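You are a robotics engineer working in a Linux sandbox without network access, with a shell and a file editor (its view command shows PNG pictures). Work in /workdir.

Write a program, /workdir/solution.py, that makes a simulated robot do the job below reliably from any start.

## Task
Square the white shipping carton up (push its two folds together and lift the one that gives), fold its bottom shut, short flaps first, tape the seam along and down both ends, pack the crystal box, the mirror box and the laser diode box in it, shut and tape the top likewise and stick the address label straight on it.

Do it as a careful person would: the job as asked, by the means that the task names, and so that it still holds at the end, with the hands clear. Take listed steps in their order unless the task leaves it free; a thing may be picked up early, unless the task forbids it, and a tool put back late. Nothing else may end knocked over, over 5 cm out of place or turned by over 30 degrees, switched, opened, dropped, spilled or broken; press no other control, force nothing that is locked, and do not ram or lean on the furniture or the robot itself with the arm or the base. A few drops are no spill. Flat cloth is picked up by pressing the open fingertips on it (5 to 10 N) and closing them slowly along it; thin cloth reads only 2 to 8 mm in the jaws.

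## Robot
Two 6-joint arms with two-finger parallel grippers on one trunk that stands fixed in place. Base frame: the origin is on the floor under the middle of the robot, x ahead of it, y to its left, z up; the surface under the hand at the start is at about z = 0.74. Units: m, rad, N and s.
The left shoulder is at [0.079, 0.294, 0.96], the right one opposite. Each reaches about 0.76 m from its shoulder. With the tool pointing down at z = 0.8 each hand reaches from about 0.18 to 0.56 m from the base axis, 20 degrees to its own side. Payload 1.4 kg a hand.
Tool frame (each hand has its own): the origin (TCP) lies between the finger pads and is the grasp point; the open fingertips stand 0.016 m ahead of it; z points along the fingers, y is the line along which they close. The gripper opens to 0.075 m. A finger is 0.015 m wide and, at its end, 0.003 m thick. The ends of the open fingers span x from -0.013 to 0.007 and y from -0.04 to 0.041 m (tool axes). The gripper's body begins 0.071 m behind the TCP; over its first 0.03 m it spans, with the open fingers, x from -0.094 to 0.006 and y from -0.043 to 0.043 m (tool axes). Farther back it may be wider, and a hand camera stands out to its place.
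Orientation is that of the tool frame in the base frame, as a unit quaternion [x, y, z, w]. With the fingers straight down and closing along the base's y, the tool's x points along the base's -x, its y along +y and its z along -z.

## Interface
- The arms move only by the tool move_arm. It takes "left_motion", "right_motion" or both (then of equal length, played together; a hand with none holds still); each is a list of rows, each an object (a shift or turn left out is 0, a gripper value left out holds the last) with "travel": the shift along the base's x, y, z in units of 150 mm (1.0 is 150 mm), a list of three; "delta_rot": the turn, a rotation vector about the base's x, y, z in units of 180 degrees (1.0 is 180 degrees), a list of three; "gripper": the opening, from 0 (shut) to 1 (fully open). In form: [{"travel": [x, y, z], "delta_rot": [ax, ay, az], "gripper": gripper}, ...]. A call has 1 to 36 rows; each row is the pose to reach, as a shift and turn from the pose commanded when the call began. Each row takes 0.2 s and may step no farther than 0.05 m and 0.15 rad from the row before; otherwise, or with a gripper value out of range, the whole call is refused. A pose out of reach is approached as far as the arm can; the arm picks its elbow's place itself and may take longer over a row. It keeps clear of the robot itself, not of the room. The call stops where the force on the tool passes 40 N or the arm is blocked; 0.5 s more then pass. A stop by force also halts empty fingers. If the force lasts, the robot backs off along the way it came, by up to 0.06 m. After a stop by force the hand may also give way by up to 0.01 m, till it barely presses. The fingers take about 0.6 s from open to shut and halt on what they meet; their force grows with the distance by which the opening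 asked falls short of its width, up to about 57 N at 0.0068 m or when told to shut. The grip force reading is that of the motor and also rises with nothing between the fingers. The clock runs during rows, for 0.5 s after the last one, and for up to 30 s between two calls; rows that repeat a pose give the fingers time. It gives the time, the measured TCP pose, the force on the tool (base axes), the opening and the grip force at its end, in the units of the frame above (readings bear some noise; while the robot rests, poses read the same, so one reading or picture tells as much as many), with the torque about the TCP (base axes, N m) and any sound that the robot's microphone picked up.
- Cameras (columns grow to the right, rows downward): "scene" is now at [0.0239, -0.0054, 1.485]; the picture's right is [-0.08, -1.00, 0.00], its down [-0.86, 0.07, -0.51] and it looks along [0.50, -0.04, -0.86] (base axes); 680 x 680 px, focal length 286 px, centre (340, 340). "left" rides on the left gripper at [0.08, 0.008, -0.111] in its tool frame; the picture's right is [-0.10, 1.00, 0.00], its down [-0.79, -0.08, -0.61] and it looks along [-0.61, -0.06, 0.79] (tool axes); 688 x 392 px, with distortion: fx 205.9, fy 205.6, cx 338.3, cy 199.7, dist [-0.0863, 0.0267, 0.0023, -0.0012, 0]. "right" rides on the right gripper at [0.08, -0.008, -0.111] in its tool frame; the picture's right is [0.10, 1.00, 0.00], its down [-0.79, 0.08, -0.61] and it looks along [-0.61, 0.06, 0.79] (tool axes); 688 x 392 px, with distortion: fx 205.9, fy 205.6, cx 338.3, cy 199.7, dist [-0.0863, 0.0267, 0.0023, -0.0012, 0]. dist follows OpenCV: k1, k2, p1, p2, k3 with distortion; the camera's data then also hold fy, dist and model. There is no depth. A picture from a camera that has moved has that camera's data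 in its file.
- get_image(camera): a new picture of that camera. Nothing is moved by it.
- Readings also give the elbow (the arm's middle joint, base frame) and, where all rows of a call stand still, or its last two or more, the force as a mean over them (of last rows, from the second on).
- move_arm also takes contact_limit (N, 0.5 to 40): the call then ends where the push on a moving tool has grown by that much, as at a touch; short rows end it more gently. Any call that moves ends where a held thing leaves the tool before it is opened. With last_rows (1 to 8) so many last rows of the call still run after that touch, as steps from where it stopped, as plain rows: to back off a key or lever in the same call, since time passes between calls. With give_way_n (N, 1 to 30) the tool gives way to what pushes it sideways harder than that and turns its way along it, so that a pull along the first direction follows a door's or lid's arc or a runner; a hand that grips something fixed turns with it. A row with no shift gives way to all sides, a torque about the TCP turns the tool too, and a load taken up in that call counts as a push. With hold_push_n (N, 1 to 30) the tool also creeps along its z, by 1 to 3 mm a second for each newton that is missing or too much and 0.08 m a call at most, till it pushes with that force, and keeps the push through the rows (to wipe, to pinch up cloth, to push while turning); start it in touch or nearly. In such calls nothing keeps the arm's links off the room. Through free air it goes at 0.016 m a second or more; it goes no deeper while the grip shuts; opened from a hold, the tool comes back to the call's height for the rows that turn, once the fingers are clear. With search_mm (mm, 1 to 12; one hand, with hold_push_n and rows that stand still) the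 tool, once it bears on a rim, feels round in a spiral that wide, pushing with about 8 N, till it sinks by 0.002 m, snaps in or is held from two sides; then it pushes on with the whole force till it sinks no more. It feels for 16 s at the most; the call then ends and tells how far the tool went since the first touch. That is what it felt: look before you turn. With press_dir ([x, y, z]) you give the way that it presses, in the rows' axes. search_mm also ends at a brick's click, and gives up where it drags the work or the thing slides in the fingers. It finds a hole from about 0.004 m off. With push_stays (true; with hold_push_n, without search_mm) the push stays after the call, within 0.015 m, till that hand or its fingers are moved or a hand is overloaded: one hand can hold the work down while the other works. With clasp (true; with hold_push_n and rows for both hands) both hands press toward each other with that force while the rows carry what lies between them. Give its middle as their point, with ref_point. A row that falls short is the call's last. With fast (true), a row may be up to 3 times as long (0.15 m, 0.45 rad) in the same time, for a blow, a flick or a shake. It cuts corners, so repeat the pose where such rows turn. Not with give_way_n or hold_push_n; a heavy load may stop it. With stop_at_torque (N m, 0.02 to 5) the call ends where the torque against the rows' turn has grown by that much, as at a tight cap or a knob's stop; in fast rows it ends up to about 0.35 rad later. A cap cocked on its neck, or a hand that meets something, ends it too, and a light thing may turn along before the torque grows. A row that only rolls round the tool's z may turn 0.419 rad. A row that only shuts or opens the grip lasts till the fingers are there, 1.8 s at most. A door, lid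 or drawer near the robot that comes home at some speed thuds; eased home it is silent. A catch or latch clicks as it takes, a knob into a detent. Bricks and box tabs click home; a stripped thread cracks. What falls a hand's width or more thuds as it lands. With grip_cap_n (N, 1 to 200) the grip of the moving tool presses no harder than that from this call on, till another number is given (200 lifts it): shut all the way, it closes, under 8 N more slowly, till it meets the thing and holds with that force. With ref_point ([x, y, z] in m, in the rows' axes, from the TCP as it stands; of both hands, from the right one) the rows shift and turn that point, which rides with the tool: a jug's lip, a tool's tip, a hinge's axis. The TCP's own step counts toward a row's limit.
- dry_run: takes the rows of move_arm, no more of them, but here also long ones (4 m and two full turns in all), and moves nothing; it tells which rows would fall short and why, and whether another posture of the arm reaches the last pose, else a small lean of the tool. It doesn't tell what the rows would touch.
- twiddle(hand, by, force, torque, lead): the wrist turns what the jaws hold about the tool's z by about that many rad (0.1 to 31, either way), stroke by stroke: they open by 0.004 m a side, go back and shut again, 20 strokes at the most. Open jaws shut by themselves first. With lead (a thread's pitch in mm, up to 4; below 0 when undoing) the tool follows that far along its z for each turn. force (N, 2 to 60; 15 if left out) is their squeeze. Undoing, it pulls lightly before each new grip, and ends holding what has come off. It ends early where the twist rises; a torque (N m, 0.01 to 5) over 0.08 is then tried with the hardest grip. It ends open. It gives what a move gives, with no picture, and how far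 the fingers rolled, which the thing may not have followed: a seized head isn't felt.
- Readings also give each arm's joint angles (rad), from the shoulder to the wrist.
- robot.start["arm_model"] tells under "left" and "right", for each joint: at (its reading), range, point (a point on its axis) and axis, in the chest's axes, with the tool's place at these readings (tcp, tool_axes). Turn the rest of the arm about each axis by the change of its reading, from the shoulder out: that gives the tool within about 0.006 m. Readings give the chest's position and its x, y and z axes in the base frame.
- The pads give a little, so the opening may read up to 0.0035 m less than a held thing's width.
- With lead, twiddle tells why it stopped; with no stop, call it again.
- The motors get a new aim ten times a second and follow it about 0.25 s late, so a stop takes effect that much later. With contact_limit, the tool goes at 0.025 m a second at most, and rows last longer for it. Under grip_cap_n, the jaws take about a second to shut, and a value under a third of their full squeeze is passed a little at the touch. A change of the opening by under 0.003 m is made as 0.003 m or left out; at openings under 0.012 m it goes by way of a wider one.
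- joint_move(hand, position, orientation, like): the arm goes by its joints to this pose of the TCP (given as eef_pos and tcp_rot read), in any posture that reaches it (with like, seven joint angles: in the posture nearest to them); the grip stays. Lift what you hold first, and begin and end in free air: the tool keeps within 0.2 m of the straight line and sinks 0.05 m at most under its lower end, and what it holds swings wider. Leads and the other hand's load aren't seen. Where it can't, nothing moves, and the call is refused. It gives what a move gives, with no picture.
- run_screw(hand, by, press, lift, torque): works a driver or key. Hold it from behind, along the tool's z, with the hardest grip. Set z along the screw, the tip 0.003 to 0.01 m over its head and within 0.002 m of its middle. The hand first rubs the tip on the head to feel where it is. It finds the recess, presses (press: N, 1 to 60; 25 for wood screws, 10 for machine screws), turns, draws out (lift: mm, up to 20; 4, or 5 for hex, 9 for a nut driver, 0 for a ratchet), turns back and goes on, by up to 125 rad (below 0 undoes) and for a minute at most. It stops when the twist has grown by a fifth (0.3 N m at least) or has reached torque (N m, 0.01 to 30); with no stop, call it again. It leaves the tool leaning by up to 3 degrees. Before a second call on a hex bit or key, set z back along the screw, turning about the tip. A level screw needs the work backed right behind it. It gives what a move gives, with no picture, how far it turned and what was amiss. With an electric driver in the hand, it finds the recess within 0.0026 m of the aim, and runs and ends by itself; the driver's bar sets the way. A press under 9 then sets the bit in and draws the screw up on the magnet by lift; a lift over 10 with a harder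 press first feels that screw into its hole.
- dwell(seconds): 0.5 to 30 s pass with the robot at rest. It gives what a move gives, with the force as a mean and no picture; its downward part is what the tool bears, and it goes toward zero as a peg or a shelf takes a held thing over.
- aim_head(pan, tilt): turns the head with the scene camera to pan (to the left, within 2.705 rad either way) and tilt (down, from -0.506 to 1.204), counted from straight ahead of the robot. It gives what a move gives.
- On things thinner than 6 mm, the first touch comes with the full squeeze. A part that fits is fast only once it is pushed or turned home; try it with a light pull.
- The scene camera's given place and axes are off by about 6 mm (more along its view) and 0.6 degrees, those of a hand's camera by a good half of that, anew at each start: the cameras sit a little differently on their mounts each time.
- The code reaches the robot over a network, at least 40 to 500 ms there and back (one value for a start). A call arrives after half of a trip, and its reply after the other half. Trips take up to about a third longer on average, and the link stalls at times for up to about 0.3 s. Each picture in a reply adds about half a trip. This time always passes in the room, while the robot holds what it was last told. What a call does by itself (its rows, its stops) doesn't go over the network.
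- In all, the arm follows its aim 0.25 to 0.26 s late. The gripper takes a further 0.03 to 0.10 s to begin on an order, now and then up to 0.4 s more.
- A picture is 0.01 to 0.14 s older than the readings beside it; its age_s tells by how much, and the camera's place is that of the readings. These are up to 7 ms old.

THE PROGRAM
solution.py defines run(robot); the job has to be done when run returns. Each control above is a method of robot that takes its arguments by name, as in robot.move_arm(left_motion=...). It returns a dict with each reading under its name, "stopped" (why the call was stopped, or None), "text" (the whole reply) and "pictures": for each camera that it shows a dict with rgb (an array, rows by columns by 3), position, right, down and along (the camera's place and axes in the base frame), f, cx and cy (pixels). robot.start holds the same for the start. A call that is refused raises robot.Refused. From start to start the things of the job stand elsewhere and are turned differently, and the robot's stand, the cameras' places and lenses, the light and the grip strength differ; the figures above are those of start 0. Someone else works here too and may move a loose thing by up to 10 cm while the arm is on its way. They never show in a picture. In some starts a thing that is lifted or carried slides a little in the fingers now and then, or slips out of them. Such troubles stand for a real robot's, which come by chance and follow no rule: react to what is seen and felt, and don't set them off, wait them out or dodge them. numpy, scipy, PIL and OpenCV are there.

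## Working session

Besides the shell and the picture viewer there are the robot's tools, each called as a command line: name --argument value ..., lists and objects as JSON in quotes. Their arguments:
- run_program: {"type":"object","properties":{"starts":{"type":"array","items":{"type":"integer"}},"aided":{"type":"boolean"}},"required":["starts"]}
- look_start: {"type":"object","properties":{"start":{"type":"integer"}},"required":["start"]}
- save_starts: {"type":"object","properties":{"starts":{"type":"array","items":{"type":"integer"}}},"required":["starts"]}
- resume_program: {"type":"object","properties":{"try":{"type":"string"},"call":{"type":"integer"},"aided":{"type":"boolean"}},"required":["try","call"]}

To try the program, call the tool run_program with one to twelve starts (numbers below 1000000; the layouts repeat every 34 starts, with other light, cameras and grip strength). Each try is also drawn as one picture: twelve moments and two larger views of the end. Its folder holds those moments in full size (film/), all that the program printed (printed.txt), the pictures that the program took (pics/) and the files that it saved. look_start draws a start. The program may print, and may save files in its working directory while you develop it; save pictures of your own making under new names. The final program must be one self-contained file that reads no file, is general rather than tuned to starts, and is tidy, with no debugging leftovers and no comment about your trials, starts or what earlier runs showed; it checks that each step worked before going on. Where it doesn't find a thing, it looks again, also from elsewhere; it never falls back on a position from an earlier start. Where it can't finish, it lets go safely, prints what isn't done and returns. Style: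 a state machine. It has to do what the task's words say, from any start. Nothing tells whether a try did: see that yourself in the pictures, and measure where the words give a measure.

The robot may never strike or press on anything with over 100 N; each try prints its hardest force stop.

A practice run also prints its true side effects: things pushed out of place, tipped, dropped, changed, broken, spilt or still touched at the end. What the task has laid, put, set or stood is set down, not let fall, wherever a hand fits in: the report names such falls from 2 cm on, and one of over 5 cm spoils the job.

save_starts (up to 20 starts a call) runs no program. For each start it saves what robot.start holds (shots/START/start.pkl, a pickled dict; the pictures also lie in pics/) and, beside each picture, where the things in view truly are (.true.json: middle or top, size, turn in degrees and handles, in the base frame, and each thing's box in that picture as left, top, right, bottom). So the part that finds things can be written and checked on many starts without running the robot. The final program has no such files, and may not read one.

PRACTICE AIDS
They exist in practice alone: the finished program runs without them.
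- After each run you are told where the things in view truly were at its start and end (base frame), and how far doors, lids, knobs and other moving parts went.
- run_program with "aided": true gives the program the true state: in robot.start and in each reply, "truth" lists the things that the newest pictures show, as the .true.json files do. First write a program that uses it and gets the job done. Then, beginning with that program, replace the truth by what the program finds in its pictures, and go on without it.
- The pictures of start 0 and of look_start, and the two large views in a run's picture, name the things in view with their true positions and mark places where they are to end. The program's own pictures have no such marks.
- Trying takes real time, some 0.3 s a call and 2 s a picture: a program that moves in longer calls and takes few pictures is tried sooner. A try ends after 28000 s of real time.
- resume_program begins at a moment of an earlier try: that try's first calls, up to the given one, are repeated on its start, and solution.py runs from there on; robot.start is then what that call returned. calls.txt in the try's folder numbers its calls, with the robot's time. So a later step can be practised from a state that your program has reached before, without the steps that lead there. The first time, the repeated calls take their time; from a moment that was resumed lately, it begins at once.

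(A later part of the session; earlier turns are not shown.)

```bash
cd /workdir; ls; wc -l src/*.py; cat src/62_setup.py
```

```text
__pycache__
dev
pics
runs
shots
solution.py
src
start0
tab.py
    76 src/00_base.py
    63 src/10_kin.py
   206 src/20_arms.py
   216 src/30_view.py
   293 src/40_things.py
   105 src/50_hands.py
    85 src/60_job.py
   540 src/62_setup.py
   285 src/64_tape.py
    34 src/69_machine.py
  1903 total
def clasp(middle, hand, roll, off, force):
    """The pads' ends on an end wall, steep enough to grip, as the carton is rolled about its middle."""
    R, s = middle.R @ rot(Y, roll), SIDE[hand]
    slant, spin, corner = {'left': (50, 0, -.008), 'right': (67, 180, .007)}[hand]
    way = at(middle.p + R @ [-.04, s * (LONG + off), .004], R @ rot(Y, -slant) @ ori(-90 * s, 72, spin), .05, [corner, 0, .016])
    return pushing(hand, way, -s * force * R[:, 1])


def stands_at(thing, place, within):
    return thing.off(place) < within and abs(wrap(thing.yaw - place.yaw)) < within * 300


def in_carton(carton, x, y, z, pitch, slant):
    """The left fingertips in the open carton, with the hand lengthwise in it."""
    return at(carton(x, y, z), carton.R @ rot(Y, -slant) @ ori(-90, pitch))


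class Job(Handling):
    """The states of the job. Each looks, acts, checks its work and names the state that comes next.

    Setting up:  survey, make_room, clear_gun, slide_flat, square_up, stand_up
    The bottom:  fold_short_flaps, fold_long_flaps, tape, turn_carton, tape
    Packing:     tip_over, stand_up, pack (once for each box)
    The top:     fold_short_flaps, fold_long_flaps, tape, turn_carton, tape
    Finishing:   return_gun, stick_label
    """

    def __init__(self, robot):
        super().__init__(robot)
        self.spot = Frame(.41, -.105, 0)
        self.carton = self.gun = self.gun_home = self.gun_place = self.held = self.label = self.table_end = None
        self.boxes, self.end, self.strips, self.opening = {}, 'bottom', 0, 90.

    # ------------------------------------------------------------ getting ready

    def survey(self):
        self.robot.aim_head(pan=-.2, tilt=1.1)
        self.home()
        self.eyes.true_scene()
        flat = self.search('flat carton', find_flat, 'right')
        self.gun_home = self.find_gun()
        self.label = self.search('address label', find_label, 'left')
        self.boxes, self.table_end = {name: self.find_box(name) for name in BOXES}, table_end(self.eyes.look())
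        things = [(FLAT[0], flat), (GUN[1], self.gun), (FEEDER[0], self.label)]
        things += [(box.parts[0], box) for box in self.boxes.values()]
        for hand in HANDS:
            self.eyes.true_hand(hand, LOOKOUTS[hand], [Part(f(part.corners), part.inside, part.outside) for part, f in things])
            self.home(hand)
        if self.search('flat carton', find_flat, 'right').off(flat) > .004:
            raise Failed('the carton was moved while the hands were trued on it')
        self.spot = self.short_of_feeder(self.spot, (FLAT_HALF[0] + .012, .06))
        return self.make_room

    def find_box(self, name):
        return self.search(name, lambda view: find_box(view, name, self.gun), 'left')

    def box_grasp(self, name, pitch, alongs, solids=()):
        """A grasp across a box, at one of these distances behind its middle, tipped along it by about pitch.

        Gives the grasp and how far it keeps the hand from the things around.
        """
        box = self.boxes[name] = self.find_box(name)
        length, width, height = box.size
        leans = sorted(product(range(-2, 3), repeat=2), key=lambda lean: np.hypot(lean[0], 1.5 * lean[1]))
        alongs = np.clip(alongs, .015 - length / 2, length / 2 - .015)
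        turns = [box.R @ rot(Z, angle) for angle in range(0, 360, 90 if length == width else 180)]
        grasps = [at(box(0, 0, height - BOX_DEPTH) - along * R[:, 0], R @ rot(X, 7 * side) @ ori(0, pitch + 9 * ahead))
                  for (side, ahead), along, R in product(leans, alongs, turns)]
        solids = [*solids, (self.label, FEEDER_SHAPE)]
        solids += [(other, other.corners) for other in self.boxes.values() if other is not box]
        solids += [(self.table_end, ROOM_WALL)] if self.table_end.local(box.p)[0] < 0 else []
        path = self.arms.easiest('left', [[g, raised(g, .06)] for g in grasps], solids)
        return path[0], clearance(path, solids)

    def take_box(self, name, grasp):
        return self.take('left', name, self.boxes[name].parts, self.boxes[name], grasp, BOXES[name][1][1], BOX_SQUEEZE)

    def in_the_way(self, points):
        """Which of the points lie where the carton or the left hand will be."""
        x, y, _ = self.spot.local(points).T
        return y < np.select([x < .02, x < .15], [.225, .172], .1)

    def short_of_feeder(self, frame, half, sweep=0.):
        """The frame, drawn toward the robot till a rectangle of these half sizes clears the feeder as it turns."""
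        feeder = np.concatenate([self.label(np.linspace(part.corners, part.corners[:, None], 12).reshape(-1, 3)) for part in FEEDER])
        for back in np.arange(0, .1, .002):
            places = [Frame(frame.p[0] - back, frame.p[1], frame.yaw + angle, frame.p[2]) for angle in np.linspace(0, sweep, 19)]
            if not any((abs(place.local(feeder)[:, :2]) < half).all(1).any() for place in places):
                return places[0]
        return frame

    def make_room(self):
        """Sets aside, one by one, the boxes that stand where the carton will be worked on."""
        name = next((n for n, box in self.boxes.items() if self.in_the_way(box(box.corners)).any()), None)
        if name is None:
            return self.clear_gun
        self.set_aside(name)
        return self.make_room

    def set_aside(self, name, solids=()):
        """Moves a box to a free place within easy reach."""
        grasp, _ = self.box_grasp(name, 8, (0, .03, -.03), solids)
        box, corners, width = self.boxes[name], self.boxes[name].corners, BOXES[name][1][1]
        free, askew = free_table(self.eyes.look(), [box(corners)]), box.yaw - heading(grasp[1][:, 1]) + 90
        outline = np.r_[corners, box.local(grasp[0] + np.outer([-1, 1], grasp[1][:, 1]) * (width / 2 + .012))]

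        def worth(place):
            room, stretch = free(place(outline)).min(), abs(np.linalg.norm((place.p - shoulder('left'))[:2]) - .33)
            return room > .008, min(room, .04) - .05 * stretch - max(stretch - .1, 0) / 2

        points = self.spot(np.array([[x, y, 0] for x in np.arange(-.17, .26, .01) for y in np.arange(.13, .52, .01)]))
        places = [Frame(*p[:2], askew + heading(p - shoulder('left')) + angle) for p in points[free(points) > .03] for angle in (0, -25, 25)]
        target = max((f for f in places if not self.in_the_way(f(corners) - [.008, .008, 0]).any()), key=worth, default=None)
        if target is None or not worth(target)[0]:
            raise Failed(f'there is no free place for the {name}')
        box, grasp = self.take_box(name, grasp)
        low_way = [(point + .07 * Z, grasp[1]) for point in np.linspace(box.p, target.p, 6)]
        lift = .055 if clearance(low_way, [(self.label, FEEDER_SHAPE)]) > .03 else .095
        down = moved(grasp, box, target)
        self.arms.move(.025, left=[raised(grasp, lift)])
        self.arms.move(.025, by_joints=True, left=[raised(down, lift)])
        self.arms.move(.012, hold=1, left=[raised(down, -.002)])
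        self.let_go('left', width)
        self.home('left')
        self.boxes[name] = self.find_box(name)

    def find_gun(self):
        """Finds the tape gun, and lays it on its plate if it has fallen otherwise."""
        for _ in range(4):
            self.gun, parts = self.search('tape gun', find_gun, 'right')
            if parts is GUN:
                return self.gun
            if parts is OVERTURNED_GUN:
                self.turn_gun_over()
            else:
                self.topple_gun(parts)
        raise Failed('the tape gun stays on its wrong side')

    def drag_gun(self, parts):
        """Presses the fingertips on the gun's head and draws that to the gun's place, or out from the robot's side."""
        head = np.append(parts[1].corners[:, :2].mean(0), parts[1].corners[:, 2].max())
        end = self.gun(head) - .06 * Y if self.gun.p[0] < BESIDE else self.gun_place(head * Z)
        arms, points = self.arms, np.linspace(self.gun(head), end, 5)
        outward = heading(points[0] - shoulder('right'))
        holds = [ori(outward + yaw, pitch) for pitch in (15, 25, 35, 42, 55) for yaw in (0, 45, 90)]
        paths = [[raised(at(points[0], R), .07, 0.)] + [at(point, R) for point in points] for R in holds]
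        path = arms.easiest('right', paths, self.solids())
        arms.move(by_joints=True, right=path[:1])
        arms.move(.015, right=[raised(path[1], .01), pushing('right', path[1], -5 * Z)])
        arms.move(.012, hold=1, right=[pushing('right', way, 2.5 * unit(points[-1] - points[0]) - 5 * Z) for way in path[2:]])
        arms.shift(.02, right=[.02 * Z, .08 * Z])

    def solids(self, flaps=.05):
        return [(self.carton, block(WIDE, LONG, (0, RIM[self.end] + flaps)))] if self.carton else []

    def gun_places(self, angles, *movable):
        """Places for the gun beside the carton, each with how well its roll, handle and nose are on bare table."""
        free = free_table(self.eyes.look(), [self.gun(GUN_SHAPE), self.gun(GUN_SHAPE * [1, -1, 1]), *movable])
        places = [Frame(*self.spot(x, y)[:2], self.spot.yaw + angle) for angle in angles
                  for y in (-.36, -.35, -.37, -.34, -.33, -.32) for x in (-.01, .01, -.03, .03, .05, -.05)]
        return [(f, np.minimum(free(f([[.13, .029, 0], [0, 0, 0], [.25, 0, 0]])) / [.065, .03, .04], 1.)) for f in places]

    def gun_path(self, parts, paths):
        """The easiest of these paths with the gun, each from a grasp on. Where none will do, drags the gun nearer."""
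        def possible(path):
            return self.arms.margin('right', path) > -.02 and clearance(path[:2], self.solids()) > 0

        if self.gun_place and not any(map(possible, paths)):
            self.drag_gun(parts)
            raise Failed('the tape gun had to be dragged within reach')
        return self.arms.easiest('right', paths, self.solids())

    def topple_gun(self, parts):
        """Twists the gun that stands on its roll past its balance, toward its plate if the arm can."""
        arms, gun, handle = self.arms, self.gun, parts[0].corners.mean(0) + .004 * Z

        def tipped(side, angle, R):
            pivot, twist = gun(0, side * .029), rot(gun.R[:, 0], -side * angle)
            return pivot + twist @ (gun(handle) - pivot), twist @ R

        holds = [(side, ori(gun.yaw + angle, pitch)) for side in (-1, 1) for pitch in (0, 15, -15, 30, -30) for angle in (0, 180)]
        path = self.gun_path(parts, [[tipped(side, 0, R), raised(tipped(side, 0, R), .08), tipped(side, 25, R), tipped(side, 50, R)] for side, R in holds])
        seen, _ = self.take('right', 'tape gun', parts, gun, path[0], .034, 20)
        self.way_back['right'], arms.carrying = None, False
        arms.move(.01, .07, right=[moved(way, gun, seen) for way in path[2:]])
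        arms.fingers('right', .06, 200)
        self.ease_off('right')
        self.home('right')

    def turn_gun_over(self):
        """Lifts the fallen gun's handle in a light grip till the gun hangs from it, and lays it on its other side."""
        arms, gun = self.arms, self.gun
        places = sorted(self.gun_places((-110, -130, -90, -150, -70, -170)), key=lambda place: -place[1].min())
        grasps = [(gun(-.02, 0, .027), ori(gun.yaw + angle, pitch)) for pitch in (0, 15, -15, 28, -28) for angle in (0, 180)]
        grasp = self.gun_path(OVERTURNED_GUN, [[g, raised(g, .08)] for g in grasps])[0]
        facing = -np.sign(grasp[1][:, 1] @ gun.R[:, 1])
        laying = ((35, .1, 20), (20, .06, 35), (20, .022, 35), (40, .022, 30), (60, .025, 25), (75, .027, 20), (90, .028, 15))
        paths = [[(f(.25 - .27 * sin(a), 0, z + .27 * cos(a)), ori(f.yaw + 90 * (1 - facing), facing * pitch)) for a, z, pitch in laying]
                 for f, room in places if room.min() > .9 * places[0][1].min()]
        path = arms.easiest('right', paths)
        _, grasp = self.take('right', 'tape gun', OVERTURNED_GUN, gun, grasp, HANDLE_WIDTH, 7)
        arms.move(.015, right=[raised(grasp, .08)])
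        arms.move(.015, .08, by_joints=True, hold=2, right=path[:1])
        self.way_back['right'] = path[3:]
        arms.move(.012, .06, hold=1, right=path[1:])
        self.let_go('right', HANDLE_WIDTH)
        self.home('right')

    def gun_way(self, target):
        """The places over which the gun gets to a target. Beside the robot it is turned where its nose has room."""
        far = (self.gun.p[0] < BESIDE) != (target.p[0] < BESIDE)
        return [Frame(0, -.54, end.yaw) for end in (self.gun, target) if far] + [target]

    def take_gun(self, target, backward=False):
        """Grips the gun's handle so that it can be laid at the target; backward, the camera is toward its head."""
        gun = self.find_gun()
        holds = [(0, 180, -28), (0, 180, -20)] if backward else product((0, 8, -8), (0, 180), (15, 8, 0, -8, 24, -14))
        grasps = [(gun(HANDLE_GRASP), gun.R @ rot(X, tilt) @ ori(angle, pitch)) for tilt, angle, pitch in holds]
        grasp = self.gun_path(GUN, [[g, raised(g, .08)] + [moved(g, gun, f) for f in self.gun_way(target)] for g in grasps])[0]
        self.gun, grasp = self.take('right', 'tape gun', GUN, gun, grasp, HANDLE_WIDTH, 200)
        R = grasp[1].T @ self.gun.R
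        self.held = -R @ HANDLE_GRASP, R
        return grasp

    def lay_gun(self, target):
        """Carries the gun to another place on the table."""
        arms, grasp = self.arms, self.take_gun(target)
        arms.move(.015, right=[self.bearing_gun(raised(grasp, .045))])
        for place in self.gun_way(target):
            down = moved(grasp, self.gun, place)
            arms.move(.02, .09, by_joints=True, right=[self.bearing_gun(raised(down, .045))])
            self.check_hold('right', 'tape gun', HANDLE_WIDTH)
            self.way_back['right'] = [raised(down, .045), down]
        arms.move(.008, hold=1, right=[down])
        self.let_go('right', HANDLE_WIDTH)
        self.home('right')

    def park_gun(self):
        for _ in range(3):
            if stands_at(self.find_gun(), self.gun_place, .04):
                return
            self.lay_gun(self.gun_place)
        raise Failed('the tape gun does not lie where it was put')

    def clear_gun(self):
        """Lays the gun at a place clear of the carton, where the hand can take it the way it is held for taping.

        A gun that lies back beside the robot is in nobody's way, and is only brought forward once it is needed;
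        it is returned with its handle a little farther out, where the hand has room.
        """
        if self.find_gun().p[0] < BESIDE:
            handle = self.gun.p - np.clip(self.gun.p[1] + .515, 0, .04) * Y
            self.gun_home = Frame(*handle[:2], heading(self.gun(.25, 0) - handle))
< truncated lines 275-303 >
..., path in paths.items()})
        arms.move(.008, **{h: [pushing(h, path[1], -4 * Z)] for h, path in paths.items()})
        arms.track(9., 2, .01, **{h: [(p + arms.pose(h)[0] - path[1][0], R) for p, R, _ in path[1:]] for h, path in paths.items()})
        arms.shift(.02, left=[.02 * Z, .08 * Z], right=[.02 * Z, .08 * Z])
        self.home()
        return self.slide_flat

    # ------------------------------------------------------------ setting the carton up

    def find_tube(self, or_flat=False):
        def find(view):
            tube = find_tube(view, self.spot, self.end == 'top')
            flat = find_flat(view) if or_flat and not tube else None
            return (Frame(*flat(0, FLAT_SHIFT)[:2], flat.yaw), 0) if flat else tube

        return self.search('lying carton', find, 'right')

    def find_carton(self, flaps):
        """The standing carton's frame at the height of its upper hinges."""
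        loose = flaps.endswith('up') and self.end == 'bottom'
        self.carton, self.opening = self.search(
            'carton', lambda view: find_carton(view, self.carton, RIM[self.end], flaps, loose), 'right')
        return self.carton.raised(RIM[self.end])

    def follow_carton(self, flaps):
        """The standing carton's frame after the hands, which now hide much of it, may have pushed it along its seam."""
        view, parts = self.eyes.look(), standing_parts(RIM[self.end], flaps)
        pose, share = max((fit([(view, parts, lambda v: Frame(*v))], [*self.carton(0, y)[:2], self.carton.yaw], [.006, .015, 2], (8, 6, 4, 2.5))
                           for y in (0, .02)), key=lambda fitted: fitted[1])
        log('    follow', np.round(pose, 3), share)
        if share > .15:
            self.carton = Frame(*pose)
        return self.carton.raised(RIM[self.end])

    def stand(self, stage):
        return Frame(*self.spot(*STANDS[stage])[:2], self.spot.yaw)

    def carton_at(self, stage, flaps, within=.025):
        """Finds the standing carton, and brings it onto its stand with square corners if it is not so."""
        stand = self.stand(stage)
        for attempt in range(4):
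            rim = self.find_carton(flaps)
            if stands_at(rim, stand, within * (1 + attempt / 2)) and 84 - attempt < self.opening < 96 + attempt:
                return rim
            (self.shove_carton if flaps == 'shut' else self.draw_carton)(rim, stand.raised(RIM[self.end]))
            self.home()
            self.carton = stand
        raise Failed('the carton does not come to its stand')

    def draw_carton(self, rim, target):
        """Draws the carton along by both long flaps; a loose one is drawn past square, since it springs back."""
        apart, opening = np.clip(.03 + .0015 * (rim.yaw - target.yaw), .03, .085), 93 if self.end == 'bottom' else 90

        def pinches(frame, opening, x, z, grip):
            """The far flap is held nearly upright: bent inward, it would stay in the short flaps' way."""
            return {h: [(frame(x - s * WIDE * sin(opening) + ahead, s * (WIDE * cos(opening) + apart), z),
                         frame.R @ ori(0, np.interp(z, (.06, .12), (pitch, 18)), 90 * s) @ rot(Y, -25), grip)]
                    for h, s, pitch, ahead in (('left', 1, 11, 0), ('right', -1, 4, .007))}

        arms = self.arms
        arms.move(by_joints=True, **pinches(rim, self.opening, -.008, .12, .06))
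        arms.move(.015, **pinches(rim, self.opening, -.005, .06, .06))
        arms.move(hold=1, **pinches(rim, self.opening, -.005, .06, .02))
        arms.move(hold=4, squeeze=20, **pinches(rim, self.opening, -.005, .06, 0.))
        arms.move(.006, .04, hold=2, **pinches(target, opening, -.005, .06, 0.))
        arms.move(hold=3, squeeze=200, **pinches(target, opening, -.005, .06, .05))
        arms.move(.02, **pinches(target, opening, -.008, .12, .05))

    def shove_carton(self, rim, target):
        """Slides the shut carton along between both hands."""
        def clasps(frame, *steps):
            return {h: [clasp(frame.raised(z), h, *step) for z, *step in steps] for h in HANDS}

        self.arms.move(by_joints=True, **clasps(rim, (.03, 20, .03, 0)))
        self.arms.move(.015, **clasps(rim, (-.03, 0, .018, 0), (-.03, 0, .005, 0)))
        for frame in (rim, target):
            self.arms.move(.006, .04, hold=1, **clasps(frame, (-.03, 0, 0, 7)))
        self.arms.move(.012, **clasps(target, (-.03, 0, .018, 0), (.03, 20, .03, 0)))

    def square_up(self):
        """Pushes the folds together and lifts the right one, which gives; then swings one finger over the top."""
        arms, (tube, start) = self.arms, self.find_tube(or_flat=True)

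        def stop(z, force=0., tilt=34):
            way = at(tube(-.015, LONG - .004, z), tube.R @ rot(X, -tilt) @ ori(0, 30), 0.)
            return pushing('left', way, tube.R @ [0, -force, -1])

        def lift(opening, inward, above, x=-.035, tilt=0, swing=-90):
            R = tube.R @ rot(Z, swing) @ rot(X, tilt) @ ori(0, np.interp(opening, (20, 60), (12, 0)))
            return at(on_fold(tube, opening, x, inward, above), R, OPEN, [.007, -OPEN / 2, .016])

        tube = Frame(*tube(0, .012)[:2], tube.yaw)
        arms.move(by_joints=True, left=[stop(.1)], right=[lift(start, -.03, .12)])
        arms.move(.018, left=[stop(.015)], right=[lift(start, -.027, .015)])
        arms.move(.006, hold=1, left=[stop(-.004)], right=[lift(start, -.027, -.003 - start * .0003)])
        if arms.miss('right') > .018:
            raise Failed('something is in the way beside the fold')
        floor = arms.pose('left')[0][2] - stop(0)[0][2] + .001
        for most, rise, tilt in ((17, 12, 34), (17, 12, 46), (19, 20, 50)):
            arms.move(.006, left=[stop(floor, 0, tilt)], right=[lift(start, .018, -.002 - start * .0003)])
            for force, opening in () if start else ((6, rise), (most, rise), (7, rise + 6)):
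                arms.move(.01, hold=1, left=[stop(floor, .85 * force, tilt)], right=[pushing('right', lift(opening, 0, -.003), force * tube.R[:, 1])])
            arms.move(.008, left=[stop(floor, 2)], right=[lift(max(start, 35), .018, -.009), lift(max(start, 50), .015, -.012)])
            if (arms.goal['right'][0] - arms.pose('right')[0]) @ tube.R[:, 1] < .035:
                break
        else:
            arms.move(.01, left=[stop(floor)], right=[lift(start, .01, 0), lift(start, -.02, 0)])
            raise Failed('the fold did not give')
        arms.move(.008, left=[stop(floor, 1)], right=[lift(a, .015, -.002 - a * .0002) for a in (70, 85)])
        arms.move(.015, .1, right=[lift(85, .015, -.016, -.015, 27)] + [lift(87, .015, -.016, -.015, 27, a) for a in (-60, -30, 0)])
        self.press_top(tube, 88, .07)
        arms.shift(.02, left=[[0, .015, .035], [-.02, .1, .15]])
        self.overfold(tube, .07)
        return self.check_square

    def press_top(self, tube, opening, inward):
        self.arms.move(.005, hold=1, right=[pushing('right', on_top(tube, opening, inward), tube.R @ [0, 2, -8], LEFT_TIP)])

    def overfold(self, tube, inward):
        """Drags the tube's top past square, since it springs back."""
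        arms = self.arms
        arms.move(.008, hold=5, right=[pushing('right', on_top(tube, a, inward), tube.R @ [0, 3, -8], LEFT_TIP) for a in (100, 110, 120, 130, 136)])
        arms.rest(8)
        arms.move(.01, right=[raised(on_top(tube, a, inward), z) for a, z in ((130, .004), (120, .008), (110, .012), (102, .03))])
        arms.shift(right=[tube.R @ [-.03, -.1, .04]])
        self.home()

    def check_square(self):
        if is_flat(self.eyes.look(), self.spot):
            return self.slide_flat
        tube, opening = self.find_tube()
        if not 55 < opening < 88:
            return self.square_up if opening < 70 else self.stand_up
        self.arms.move(by_joints=True, right=[raised(on_top(tube, opening, .05), .06, OPEN)])
        self.arms.move(.015, right=[raised(on_top(tube, opening, .05), .005)])
        self.press_top(tube, opening, .05)
        self.overfold(tube, .05)
        return self.check_square

    def stand_up(self):
        """Pinches the upper long flap on the near side and draws the lying carton up onto its far end."""
        arms, (tube, opening) = self.arms, self.find_tube()
        rim, place = RIM[self.end], self.stand('bottom' if self.end == 'bottom' else 'packing')
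        hinge = tube(-WALL, -.15 * cos(opening), 2 * WIDE - .002)
        pivot = Frame(*tube(tube.local(place.p) * X)[:2], tube.yaw)
        approach = ([-.11, -.06, .11], [-.105, 0, .03], [-.06, 0, .005], [-.045, 0, .026])
        lifts = [(pivot, -.06, max(.055, .2 - rim), 40), (pivot, -.02, .115, 15), (pivot, .045, .088, 14), (place, .066, .06, 12), (place, .066, .12, 22)]

        def path(lean):
            return ([(hinge + tube.R @ shift, ori(tube.yaw, 60, -90) @ rot(Y, lean), .06) for shift in approach]
                    + [(frame(x, 0, rim + z), ori(frame.yaw, pitch, -90) @ rot(Y, lean)) for frame, x, z, pitch in lifts])

        ways = arms.easiest('right', [path(lean) for lean in (-20, -30, -10)])
        arms.move(by_joints=True, right=ways[:1])
        arms.move(.02, right=ways[1:3])
        arms.move(.008, hold=3, squeeze=200, right=[(*ways[3][:2], 0.)])
        arms.move(.015, .06, right=ways[4:6])
        arms.move(.01, .06, right=ways[6:7])
        arms.move(.006, .06, right=ways[7:8])
        arms.fingers('right', .04)
        arms.move(.02, right=ways[8:])
        self.home('right')
        self.carton = place
        return self.check_standing

    def check_standing(self):
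        view = self.eyes.look()
        if self.end == 'bottom' and is_flat(view, self.spot):
            return self.slide_flat
        if find_tube(view, self.spot, self.end == 'top'):
            return self.check_square if self.end == 'bottom' else self.stand_up
        return self.fold_short_flaps if self.end == 'bottom' else self.pack

    def bend(self, **paths):
        self.arms.move(.008, hold=2, **paths)
        if self.arms.miss(*paths) > .03:
            raise Failed('a flap does not go down')

    def fold_short_flaps(self):
        """Bends each short flap past level, since it springs back, while the other hand props the carton."""
        arms, rim = self.arms, self.carton_at(self.end, 'up')
        strokes = ((6, 1.8), (14, 3.8), (28, 4.4), (45, 4.4), (62, 4.4), (80, 4.4), (97, 4.4))
        for hand, other in OTHER.items():
            arms.move(by_joints=True, **{hand: [backed(poke(rim, hand, 0, .012), .04, .044)], other: [prop(rim, other, .05)]})
            arms.move(.015, **{hand: [poke(rim, hand, 0, .004)], other: [prop(rim, other, .002)]})
            for angle, force in strokes:
                paths = {hand: [poke(rim, hand, angle, 0, force)], other: [prop(rim, other, 0, force * max(cos(angle + 6), 0))]}
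                arms.move(.006, .06, hold=2 * (angle == 97), **paths)
            if arms.miss(hand) > .015 or arms.push(hand, TIP)[2] > -1.8:
                raise Failed('a short flap does not go down')
            away = [raised(poke(rim, hand, 85), .01), raised(poke(rim, hand, 55), .045), poke(rim, hand, 20, .06)]
            arms.move(.015, **{hand: away, other: [prop(rim, other, off) for off in (.002, .01, .05)]})
        self.home()
        return self.fold_long_flaps

    def spread_flaps(self):
        """Bends the long flaps outward a little, so that their edges are clear of the short ones."""
        rim = self.carton_at(self.end, 'up', .018)

        def inside(angle, off, height=0., force=0.):
            return {h: [pushing(h, over(rim, h, on_flap(-s * X, angle, .055, off) + height * Z, 35, lean=12), -s * force * rim.R[:, 0])]
                    for h, s in SIDE.items()}

        self.arms.move(by_joints=True, **inside(0, -.025, .07))
        self.arms.move(.015, **inside(0, -.025))
        self.arms.move(.008, hold=2, **inside(-18, -.004, force=3))
        self.arms.move(.012, **inside(0, -.025))
        self.arms.move(.02, **inside(0, -.025, .07))
        self.home()
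        return self.fold_short_flaps

    def fold_long_flaps(self):
        """The right hand holds the short flaps down while the far long one is bent in, then that one for the near."""
        arms, rim = self.arms, self.carton_at(self.end, 'long ones up', .03)

        def keel(y, z):
            return at(rim(-.03, y, z), rim.R @ ori(96, 47, 180), 0., [-.0535, 0, -.0275])

        def pinch(side, angle, grip=0., y=.088, off=0.):
            point = on_flap(side * X, angle, .056, off) + y * Y
            return over(rim, 'left', point, 65 if side > 0 else 86, grip, side * angle)

        def take(side):
            arms.move(left=[pinch(side, 0, .05, .15)])
            arms.track(left=[pinch(side, 0, .05, .12), pinch(side, 0, .05)], again=1)
            arms.fingers('left', 0., 20)
            arms.track(left=[pinch(side, a) for a in (12, 24, 36, 48)])

        def tip(hand, angle, off=0.):
            return on_long_flap(rim, hand, angle, .035 * SIDE[hand], off)

        via = [(rim(-.02, -.14, .12), rim.R @ ori(70, 40), 0.), (rim(-.03, -.09, .125), rim.R @ ori(80, 47, 90))]
        arms.move(by_joints=True, left=[over(rim, 'left', (0, .11, .09), 35)], right=via[:1])
        arms.move(right=[via[1], keel(-.05, .1)])
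        arms.track(left=[over(rim, 'left', (0, .07, z), 35) for z in (.04, .01, -.01)],
                   right=[keel(-.03, z) for z in (.08, .06, .04, .02)])
        arms.track(right=[keel(-.02, .005), keel(0, .003), keel(0, -.003)])
        arms.move(left=[over(rim, 'left', (0, .1, .05), 35), over(rim, 'left', (0, .15, .06), 50)])
        rim = self.follow_carton('long ones up')
        take(1)
        arms.move(.008, left=[pushing('left', pinch(1, 54), -2.5 * Z)])
        arms.shift(.02, right=[rim.R @ [-.005, -.025, .045], rim.R @ [.005, -.06, .105]])
        arms.move(right=via[::-1] + [tip('right', 55, .04)])
        self.bend(left=[pushing('left', pinch(1, a), -3 * Z) for a in (66, 76)])
        arms.move(.01, right=[tip('right', 76, .008), pushing('right', tip('right', 76), -4.5 * Z)])
        arms.move(hold=3, left=[pinch(1, 74, .028, off=.007)])
        arms.move(.012, left=[pinch(1, 74, .028, .14, .008)])
        self.bend(right=[pushing('right', tip('right', a), -force * Z) for a, force in ((84, 6), (90, 9))])
        arms.move(left=[pinch(1, 35, .05, .16)])
        take(-1)
        arms.track(left=[pinch(-1, a) for a in (60, 72, 72, 56, 40)])
        arms.fingers('left', .04)
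        arms.move(.015, left=[pinch(-1, 38, .04, .14)])
        arms.move(left=[over(rim, 'left', (-.05, .14, .08), 55), tip('left', 30, .015)])
        self.bend(left=[pushing('left', tip('left', a), rim.R @ flap_force(-X, a) * min(a / 40 - .8, 1)) for a in (45, 60, 75, 93)])
        arms.move(.02, **{h: [tip(h, 72), tip(h, 42, .015), over(rim, h, (-.02 * s, .13 * s, .085), 45, lean=15)] for h, s in SIDE.items()})
        self.home()
        return self.tape
```

```bash
cd /workdir; cat src/00_base.py src/20_arms.py
```

```text
"""Sets up a shipping carton, packs three boxes in it, tapes it shut and labels it, with two arms.

Lengths are in metres and angles in degrees, except joint angles (rad). The carton's own frame has
x across the seam (away from the robot), y along the seam (to the left) and z up.
"""
import re
from itertools import product

import cv2
import numpy as np
from scipy.optimize import least_squares
from scipy.spatial.transform import Rotation

X, Y, Z = np.eye(3)
TABLE = .74


def unit(v):
    return np.asarray(v, float) / np.linalg.norm(v)


def wrap(angle, period=360.):
    return (angle + period / 2) % period - period / 2


def sin(angle):
    return np.sin(np.radians(angle))


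def cos(angle):
    return np.cos(np.radians(angle))


def turn(rotvec):
    return Rotation.from_rotvec(rotvec).as_matrix()


def rotvec(R):
    return Rotation.from_matrix(R).as_rotvec()


def rot(axis, angle):
    return turn(unit(axis) * np.radians(angle))


def heading(v):
    return np.degrees(np.arctan2(v[1], v[0]))


def ori(yaw=0., pitch=0., roll=0.):
    """A tool orientation: the fingers point down, tipped by pitch toward the heading yaw, and rolled."""
    return rot(Z, yaw) @ rot(Y, 180 - pitch) @ rot(Z, roll)


class Frame:
    """A place on or over the table with a heading; calling it turns local coordinates into base ones."""

    def __init__(self, x, y, yaw, z=TABLE):
        self.p, self.yaw, self.R = np.array([x, y, z], float), float(yaw), rot(Z, yaw)

    def __call__(self, x, y=None, z=0.):
        return self.p + np.asarray(x if y is None else [x, y, z], float) @ self.R.T

    def local(self, points):
        return (np.asarray(points) - self.p) @ self.R

    def raised(self, height):
        return Frame(*self.p[:2], self.yaw, self.p[2] + height)

    def off(self, other):
        return np.linalg.norm((self.p - other.p)[:2])

    @property
    def pose(self):
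        return np.array([self.p[0], self.p[1], self.yaw])


def pushing(hand, way, force, local=TIP):
    """The waypoint with the added lead by which a point of the tool exerts a force there."""
    p, R, grip, lead = *way, *(None, None, None, 0.)[len(way):]
    return p, R, grip, lead + sag(hand, p, R, p + R @ local, force)


class Failed(Exception):
    """A step did not work out."""


class Arms:
    """Moves the arms through waypoints (position, orientation, opening, lead); None keeps a value.

    Waypoints are true poses: error holds how far each arm's joints and foot are from their readings.
    The joints are soft, so each arm is aimed beyond its waypoint by a lead, which takes up loads.
    """

    def __init__(self, robot):
        self.robot, self.last = robot, robot.start
        self.error = {h: np.zeros(9) for h in HANDS}
        self.aim = {h: self.reading(h) for h in HANDS}
        self.goal = dict(self.aim)
        self.lead = {h: np.zeros(6) for h in HANDS}
        self.grip = {h: None for h in HANDS}
        self.carrying = False

    def reading(self, hand):
        return np.array(self.last[hand + '_eef_pos']), Rotation.from_quat(self.last[hand + '_tcp_rot']).as_matrix()

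    def pose(self, hand):
        p, R = tool_pose(hand, joints(hand, *self.reading(hand)) + self.error[hand][:6])
        return p + self.error[hand][6:], R

    def angles(self, hand, p, R, *_):
        """What the joints read at a true pose."""
        return joints(hand, p - self.error[hand][6:], R) - self.error[hand][:6]

    def nearest(self, hand, p, R):
        """The joint angles for a pose; out of reach, the orientation gives way before the fingertips' place."""
        q, low, high = self.angles(hand, p, R), LIMITS[:, 0] + .03, LIMITS[:, 1] - .03

        def misses(q):
            place, axes = tool_pose(hand, q + self.error[hand][:6])
            return np.append(place + self.error[hand][6:] + axes @ TIP - p - R @ TIP, .04 * rotvec(axes @ R.T))

        inside = np.clip(q, low, high)
        if (q == inside).all():
            return q
        return least_squares(misses, inside, bounds=(low - .001, high + .001), max_nfev=12).x

    def margin(self, hand, path):
        """How far the joints stay from their limits (rad) and the hand from the body (dm); negative if they don't."""
        q = np.array([self.angles(hand, *way) for way in path])
        return min((q - LIMITS[:, 0]).min(), (LIMITS[:, 1] - q).min(), 10 * clearance(path, BODY))

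    def easiest(self, hand, paths, solids=()):
        """The first of the paths that is easy to reach and clear of the solids, or else the one nearest to that."""
        ranked = sorted(paths, key=lambda path: -min(self.margin(hand, path) / .11, clearance(path, solids) / .008, 1.))
        if self.margin(hand, ranked[0]) < -.35:
            raise Failed(f'the {hand} hand cannot reach there')
        return next((path for path in ranked[:12] if self._passes_body(hand, path)), ranked[0])

    def _passes_body(self, hand, path):
        """Where a path comes near the robot's body, asks the robot whether there is room to spare."""
        close = [way[0] for way in path if clearance([way], BODY) < .04]
        if not close:
            return True
        ways = sorted((way for way in path if np.linalg.norm(way[0] - close[0]) < .1), key=lambda way: -way[0][2])
        poses = [tool_pose(hand, self.nearest(hand, p - .005 * X - .003 * Z, R)) for p, R, *_ in ways]
        reply = self.robot.dry_run(**{hand + '_motion': [self._row(hand, *pose, OPEN) for pose in poses]})
        return not any('fall short' in key for key in reply)

    def point(self, hand, local):
        p, R = self.pose(hand)
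        return p + R @ local

    def miss(self, *hands):
        """How far the hands are, at most, from their last waypoints."""
        return max(np.linalg.norm(self.pose(h)[0] - self.goal[h][0]) for h in hands)

    def gap(self, hand):
        return self.last[hand + '_finger_gap']

    def push(self, hand, local=(0, 0, 0)):
        """The force that a point of the tool exerts, judged by how far the joints stay behind their aim."""
        p, R = self.pose(hand)
        behind = joints(hand, *self.aim[hand]) - joints(hand, *self.reading(hand))
        per_newton = np.column_stack([sag(hand, p, R, p + R @ local, axis) for axis in (X, Y, Z)])
        weight = np.sqrt(STIFFNESS)
        return np.linalg.lstsq(per_newton * weight[:, None], behind * weight, rcond=None)[0]

    def rest(self, seconds):
        self.last = self.robot.dwell(seconds=seconds)

    def move(self, speed=.035, spin=.12, hold=0, by_joints=False, squeeze=None, **paths):
        """Plays the paths of one or both hands together, waypoint by waypoint. The speeds are per row of 0.2 s."""
        rows = {h: [] for h in paths}
        for i in range(max(map(len, paths.values()))):
            legs = {h: self._leg(h, path[min(i, len(path) - 1)], by_joints) for h, path in paths.items()}
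            count = max(self._count(leg, speed, spin) for leg, _ in legs.values())
            for h, (leg, grip) in legs.items():
                rows[h] += [(*leg(k / count), grip) for k in range(1, count + 1)]
        for h in rows:
            rows[h] += [rows[h][-1]] * hold
        self._send(rows, {} if squeeze is None else {'grip_cap_n': squeeze})

    def _leg(self, hand, way, by_joints):
        """The aim as a function of the progress toward a waypoint, and the opening to ask for on the way."""
        (p0, R0), lead0 = self.goal[hand], self.lead[hand]
        p, R, grip, lead = *way, *(None, None, None, np.zeros(6))[len(way):]
        p, R = p0 if p is None else np.asarray(p, float), R0 if R is None else R
        q0, q1, twist = self.nearest(hand, p0, R0), self.nearest(hand, p, R), rotvec(R @ R0.T)

        def leg(t):
            q = q0 + t * (q1 - q0) if by_joints else self.nearest(hand, p0 + t * (p - p0), turn(t * twist) @ R0)
            return tool_pose(hand, np.clip(q + lead0 + t * (lead - lead0), LIMITS[:, 0] + .015, LIMITS[:, 1] - .015))

        self.goal[hand], self.lead[hand] = (p, R), lead
        self.grip[hand] = self.grip[hand] if grip is None else grip
        return leg, self.grip[hand]

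    @staticmethod
    def _count(leg, speed, spin):
        poses = [leg(t) for t in np.linspace(0, 1, 7)]
        return int(1 + sum(max(np.linalg.norm(b[0] - a[0]) / speed, np.linalg.norm(rotvec(b[1] @ a[1].T)) / spin)
                           for a, b in zip(poses, poses[1:])))

    def _row(self, hand, p, R, grip):
        row = {'travel': ((p - self.aim[hand][0]) / .15).tolist(), 'delta_rot': (rotvec(R @ self.aim[hand][1].T) / np.pi).tolist()}
        return row if grip is None else {**row, 'gripper': grip / OPEN}

    def _next_call(self, rows):
        """The motions for one call, with too long rows split into steps; and the aims and rows done at each step."""
        now, call, progress, done = dict(self.aim), {}, [], 0
        while done < len(rows) and len(progress) < MOST_ROWS:
            steps = [(p - now[h][0], rotvec(R @ now[h][1].T)) for h, p, R, _ in rows[done]]
            parts = int(1 + max(max(np.linalg.norm(s) / .049, np.linalg.norm(t) / .147) for s, t in steps))
            for (h, _, _, grip), (shift, twist) in zip(rows[done], steps):
                now[h] = now[h][0] + shift / parts, turn(twist / parts) @ now[h][1]
                call.setdefault(h + '_motion', []).append(self._row(h, *now[h], grip))
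            done += parts == 1
            progress.append((dict(now), done))
        return call, progress

    def _send(self, rows, options):
        """Sends the rows in as many calls as it takes, and goes on after a row that falls a little short."""
        rows, interrupted = list(zip(*([(h, *row) for row in hand_rows] for h, hand_rows in rows.items()))), 0
        while rows:
            call, progress = self._next_call(rows)
            self.last = self.robot.move_arm(**call, **options)
            stop = self.last['stopped']
            if not stop:
                remarks = str([text for key, text in self.last.items() if 'out of reach' in key])
                short = re.findall(r'row (\d+):.*?short by ([\d.]+) m', remarks)
                self.aim, done = progress[min((int(row) for row, _ in short), default=0) - 1]
                rows = rows[done:]
                if all(float(distance) < .015 for _, distance in short):
                    continue
                self.slacken(*HANDS)
                raise Failed('a pose is out of reach')
            still = tuple((h, *self.aim[h], None) for h in HANDS if h + '_motion' not in call)
            self.aim = {h: self.reading(h) for h in HANDS}
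            if 'held thing' not in stop or self.carrying or interrupted == 2:
                self.slacken(*HANDS)
                raise Failed(f'the arm was stopped ({stop})')
            reached = min(range(progress[-1][1] or 1), key=lambda i: sum(np.linalg.norm(p - self.aim[h][0]) for h, p, _, _ in rows[i]))
            rows, interrupted = [row + still for row in rows[reached:]], interrupted + 1

    def slacken(self, *hands):
        """Takes where the hands are as their waypoints, so that the next move eases off from there."""
        for h in hands:
            self.goal[h] = self.pose(h)
            self.lead[h] = joints(h, *self.aim[h]) - joints(h, *self.reading(h))

    def track(self, most=12., again=0, speed=.015, spin=.08, **paths):
        """Follows the paths against resistance, adding to the lead what each waypoint is missed by.

        No hand is led to push with more than about `most` newtons.
        """
        for i in range(max(map(len, paths.values())) + again):
            lead = {}
            for h in paths:
                lead[h] = self.lead[h]
                if i:
                    lead[h] = lead[h] + .8 * (self.nearest(h, *self.goal[h]) - joints(h, *self.reading(h)))
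                    lead[h] = np.clip(lead[h] * min(1., most / max(np.linalg.norm(self.push(h)), 1e-6)), -.3, .3)
            self.move(speed, spin, **{h: [(*path[min(i, len(path) - 1)], None)[:3] + (lead[h],)] for h, path in paths.items()})

    def shift(self, speed=.03, **shifts):
        """Moves hands from where they are by the given shifts, one after the other, and drops their leads."""
        self.slacken(*shifts)
        paths = {h: [(self.goal[h][0] + s,) for s in np.reshape(shift, (-1, 3))] for h, shift in shifts.items()}
        self.move(speed, **paths)

    def fingers(self, hand, grip, squeeze=None):
        self.move(hold=2, squeeze=squeeze, **{hand: [(None, None, grip, self.lead[hand])]})

    def resync(self, *hands, within=.008):
        """Clears what a stop has left over: in free air the hands are aimed just their leads beyond where they are."""
        for h in hands:
            p, R = tool_pose(h, joints(h, *self.reading(h)) + self.lead[h])
            shift, twist = p - self.aim[h][0], rotvec(R @ self.aim[h][1].T)
            if np.linalg.norm(shift) > within or np.linalg.norm(twist) > 4.5 * within:
                self.aim[h] = p, R
                self.slacken(h)
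```

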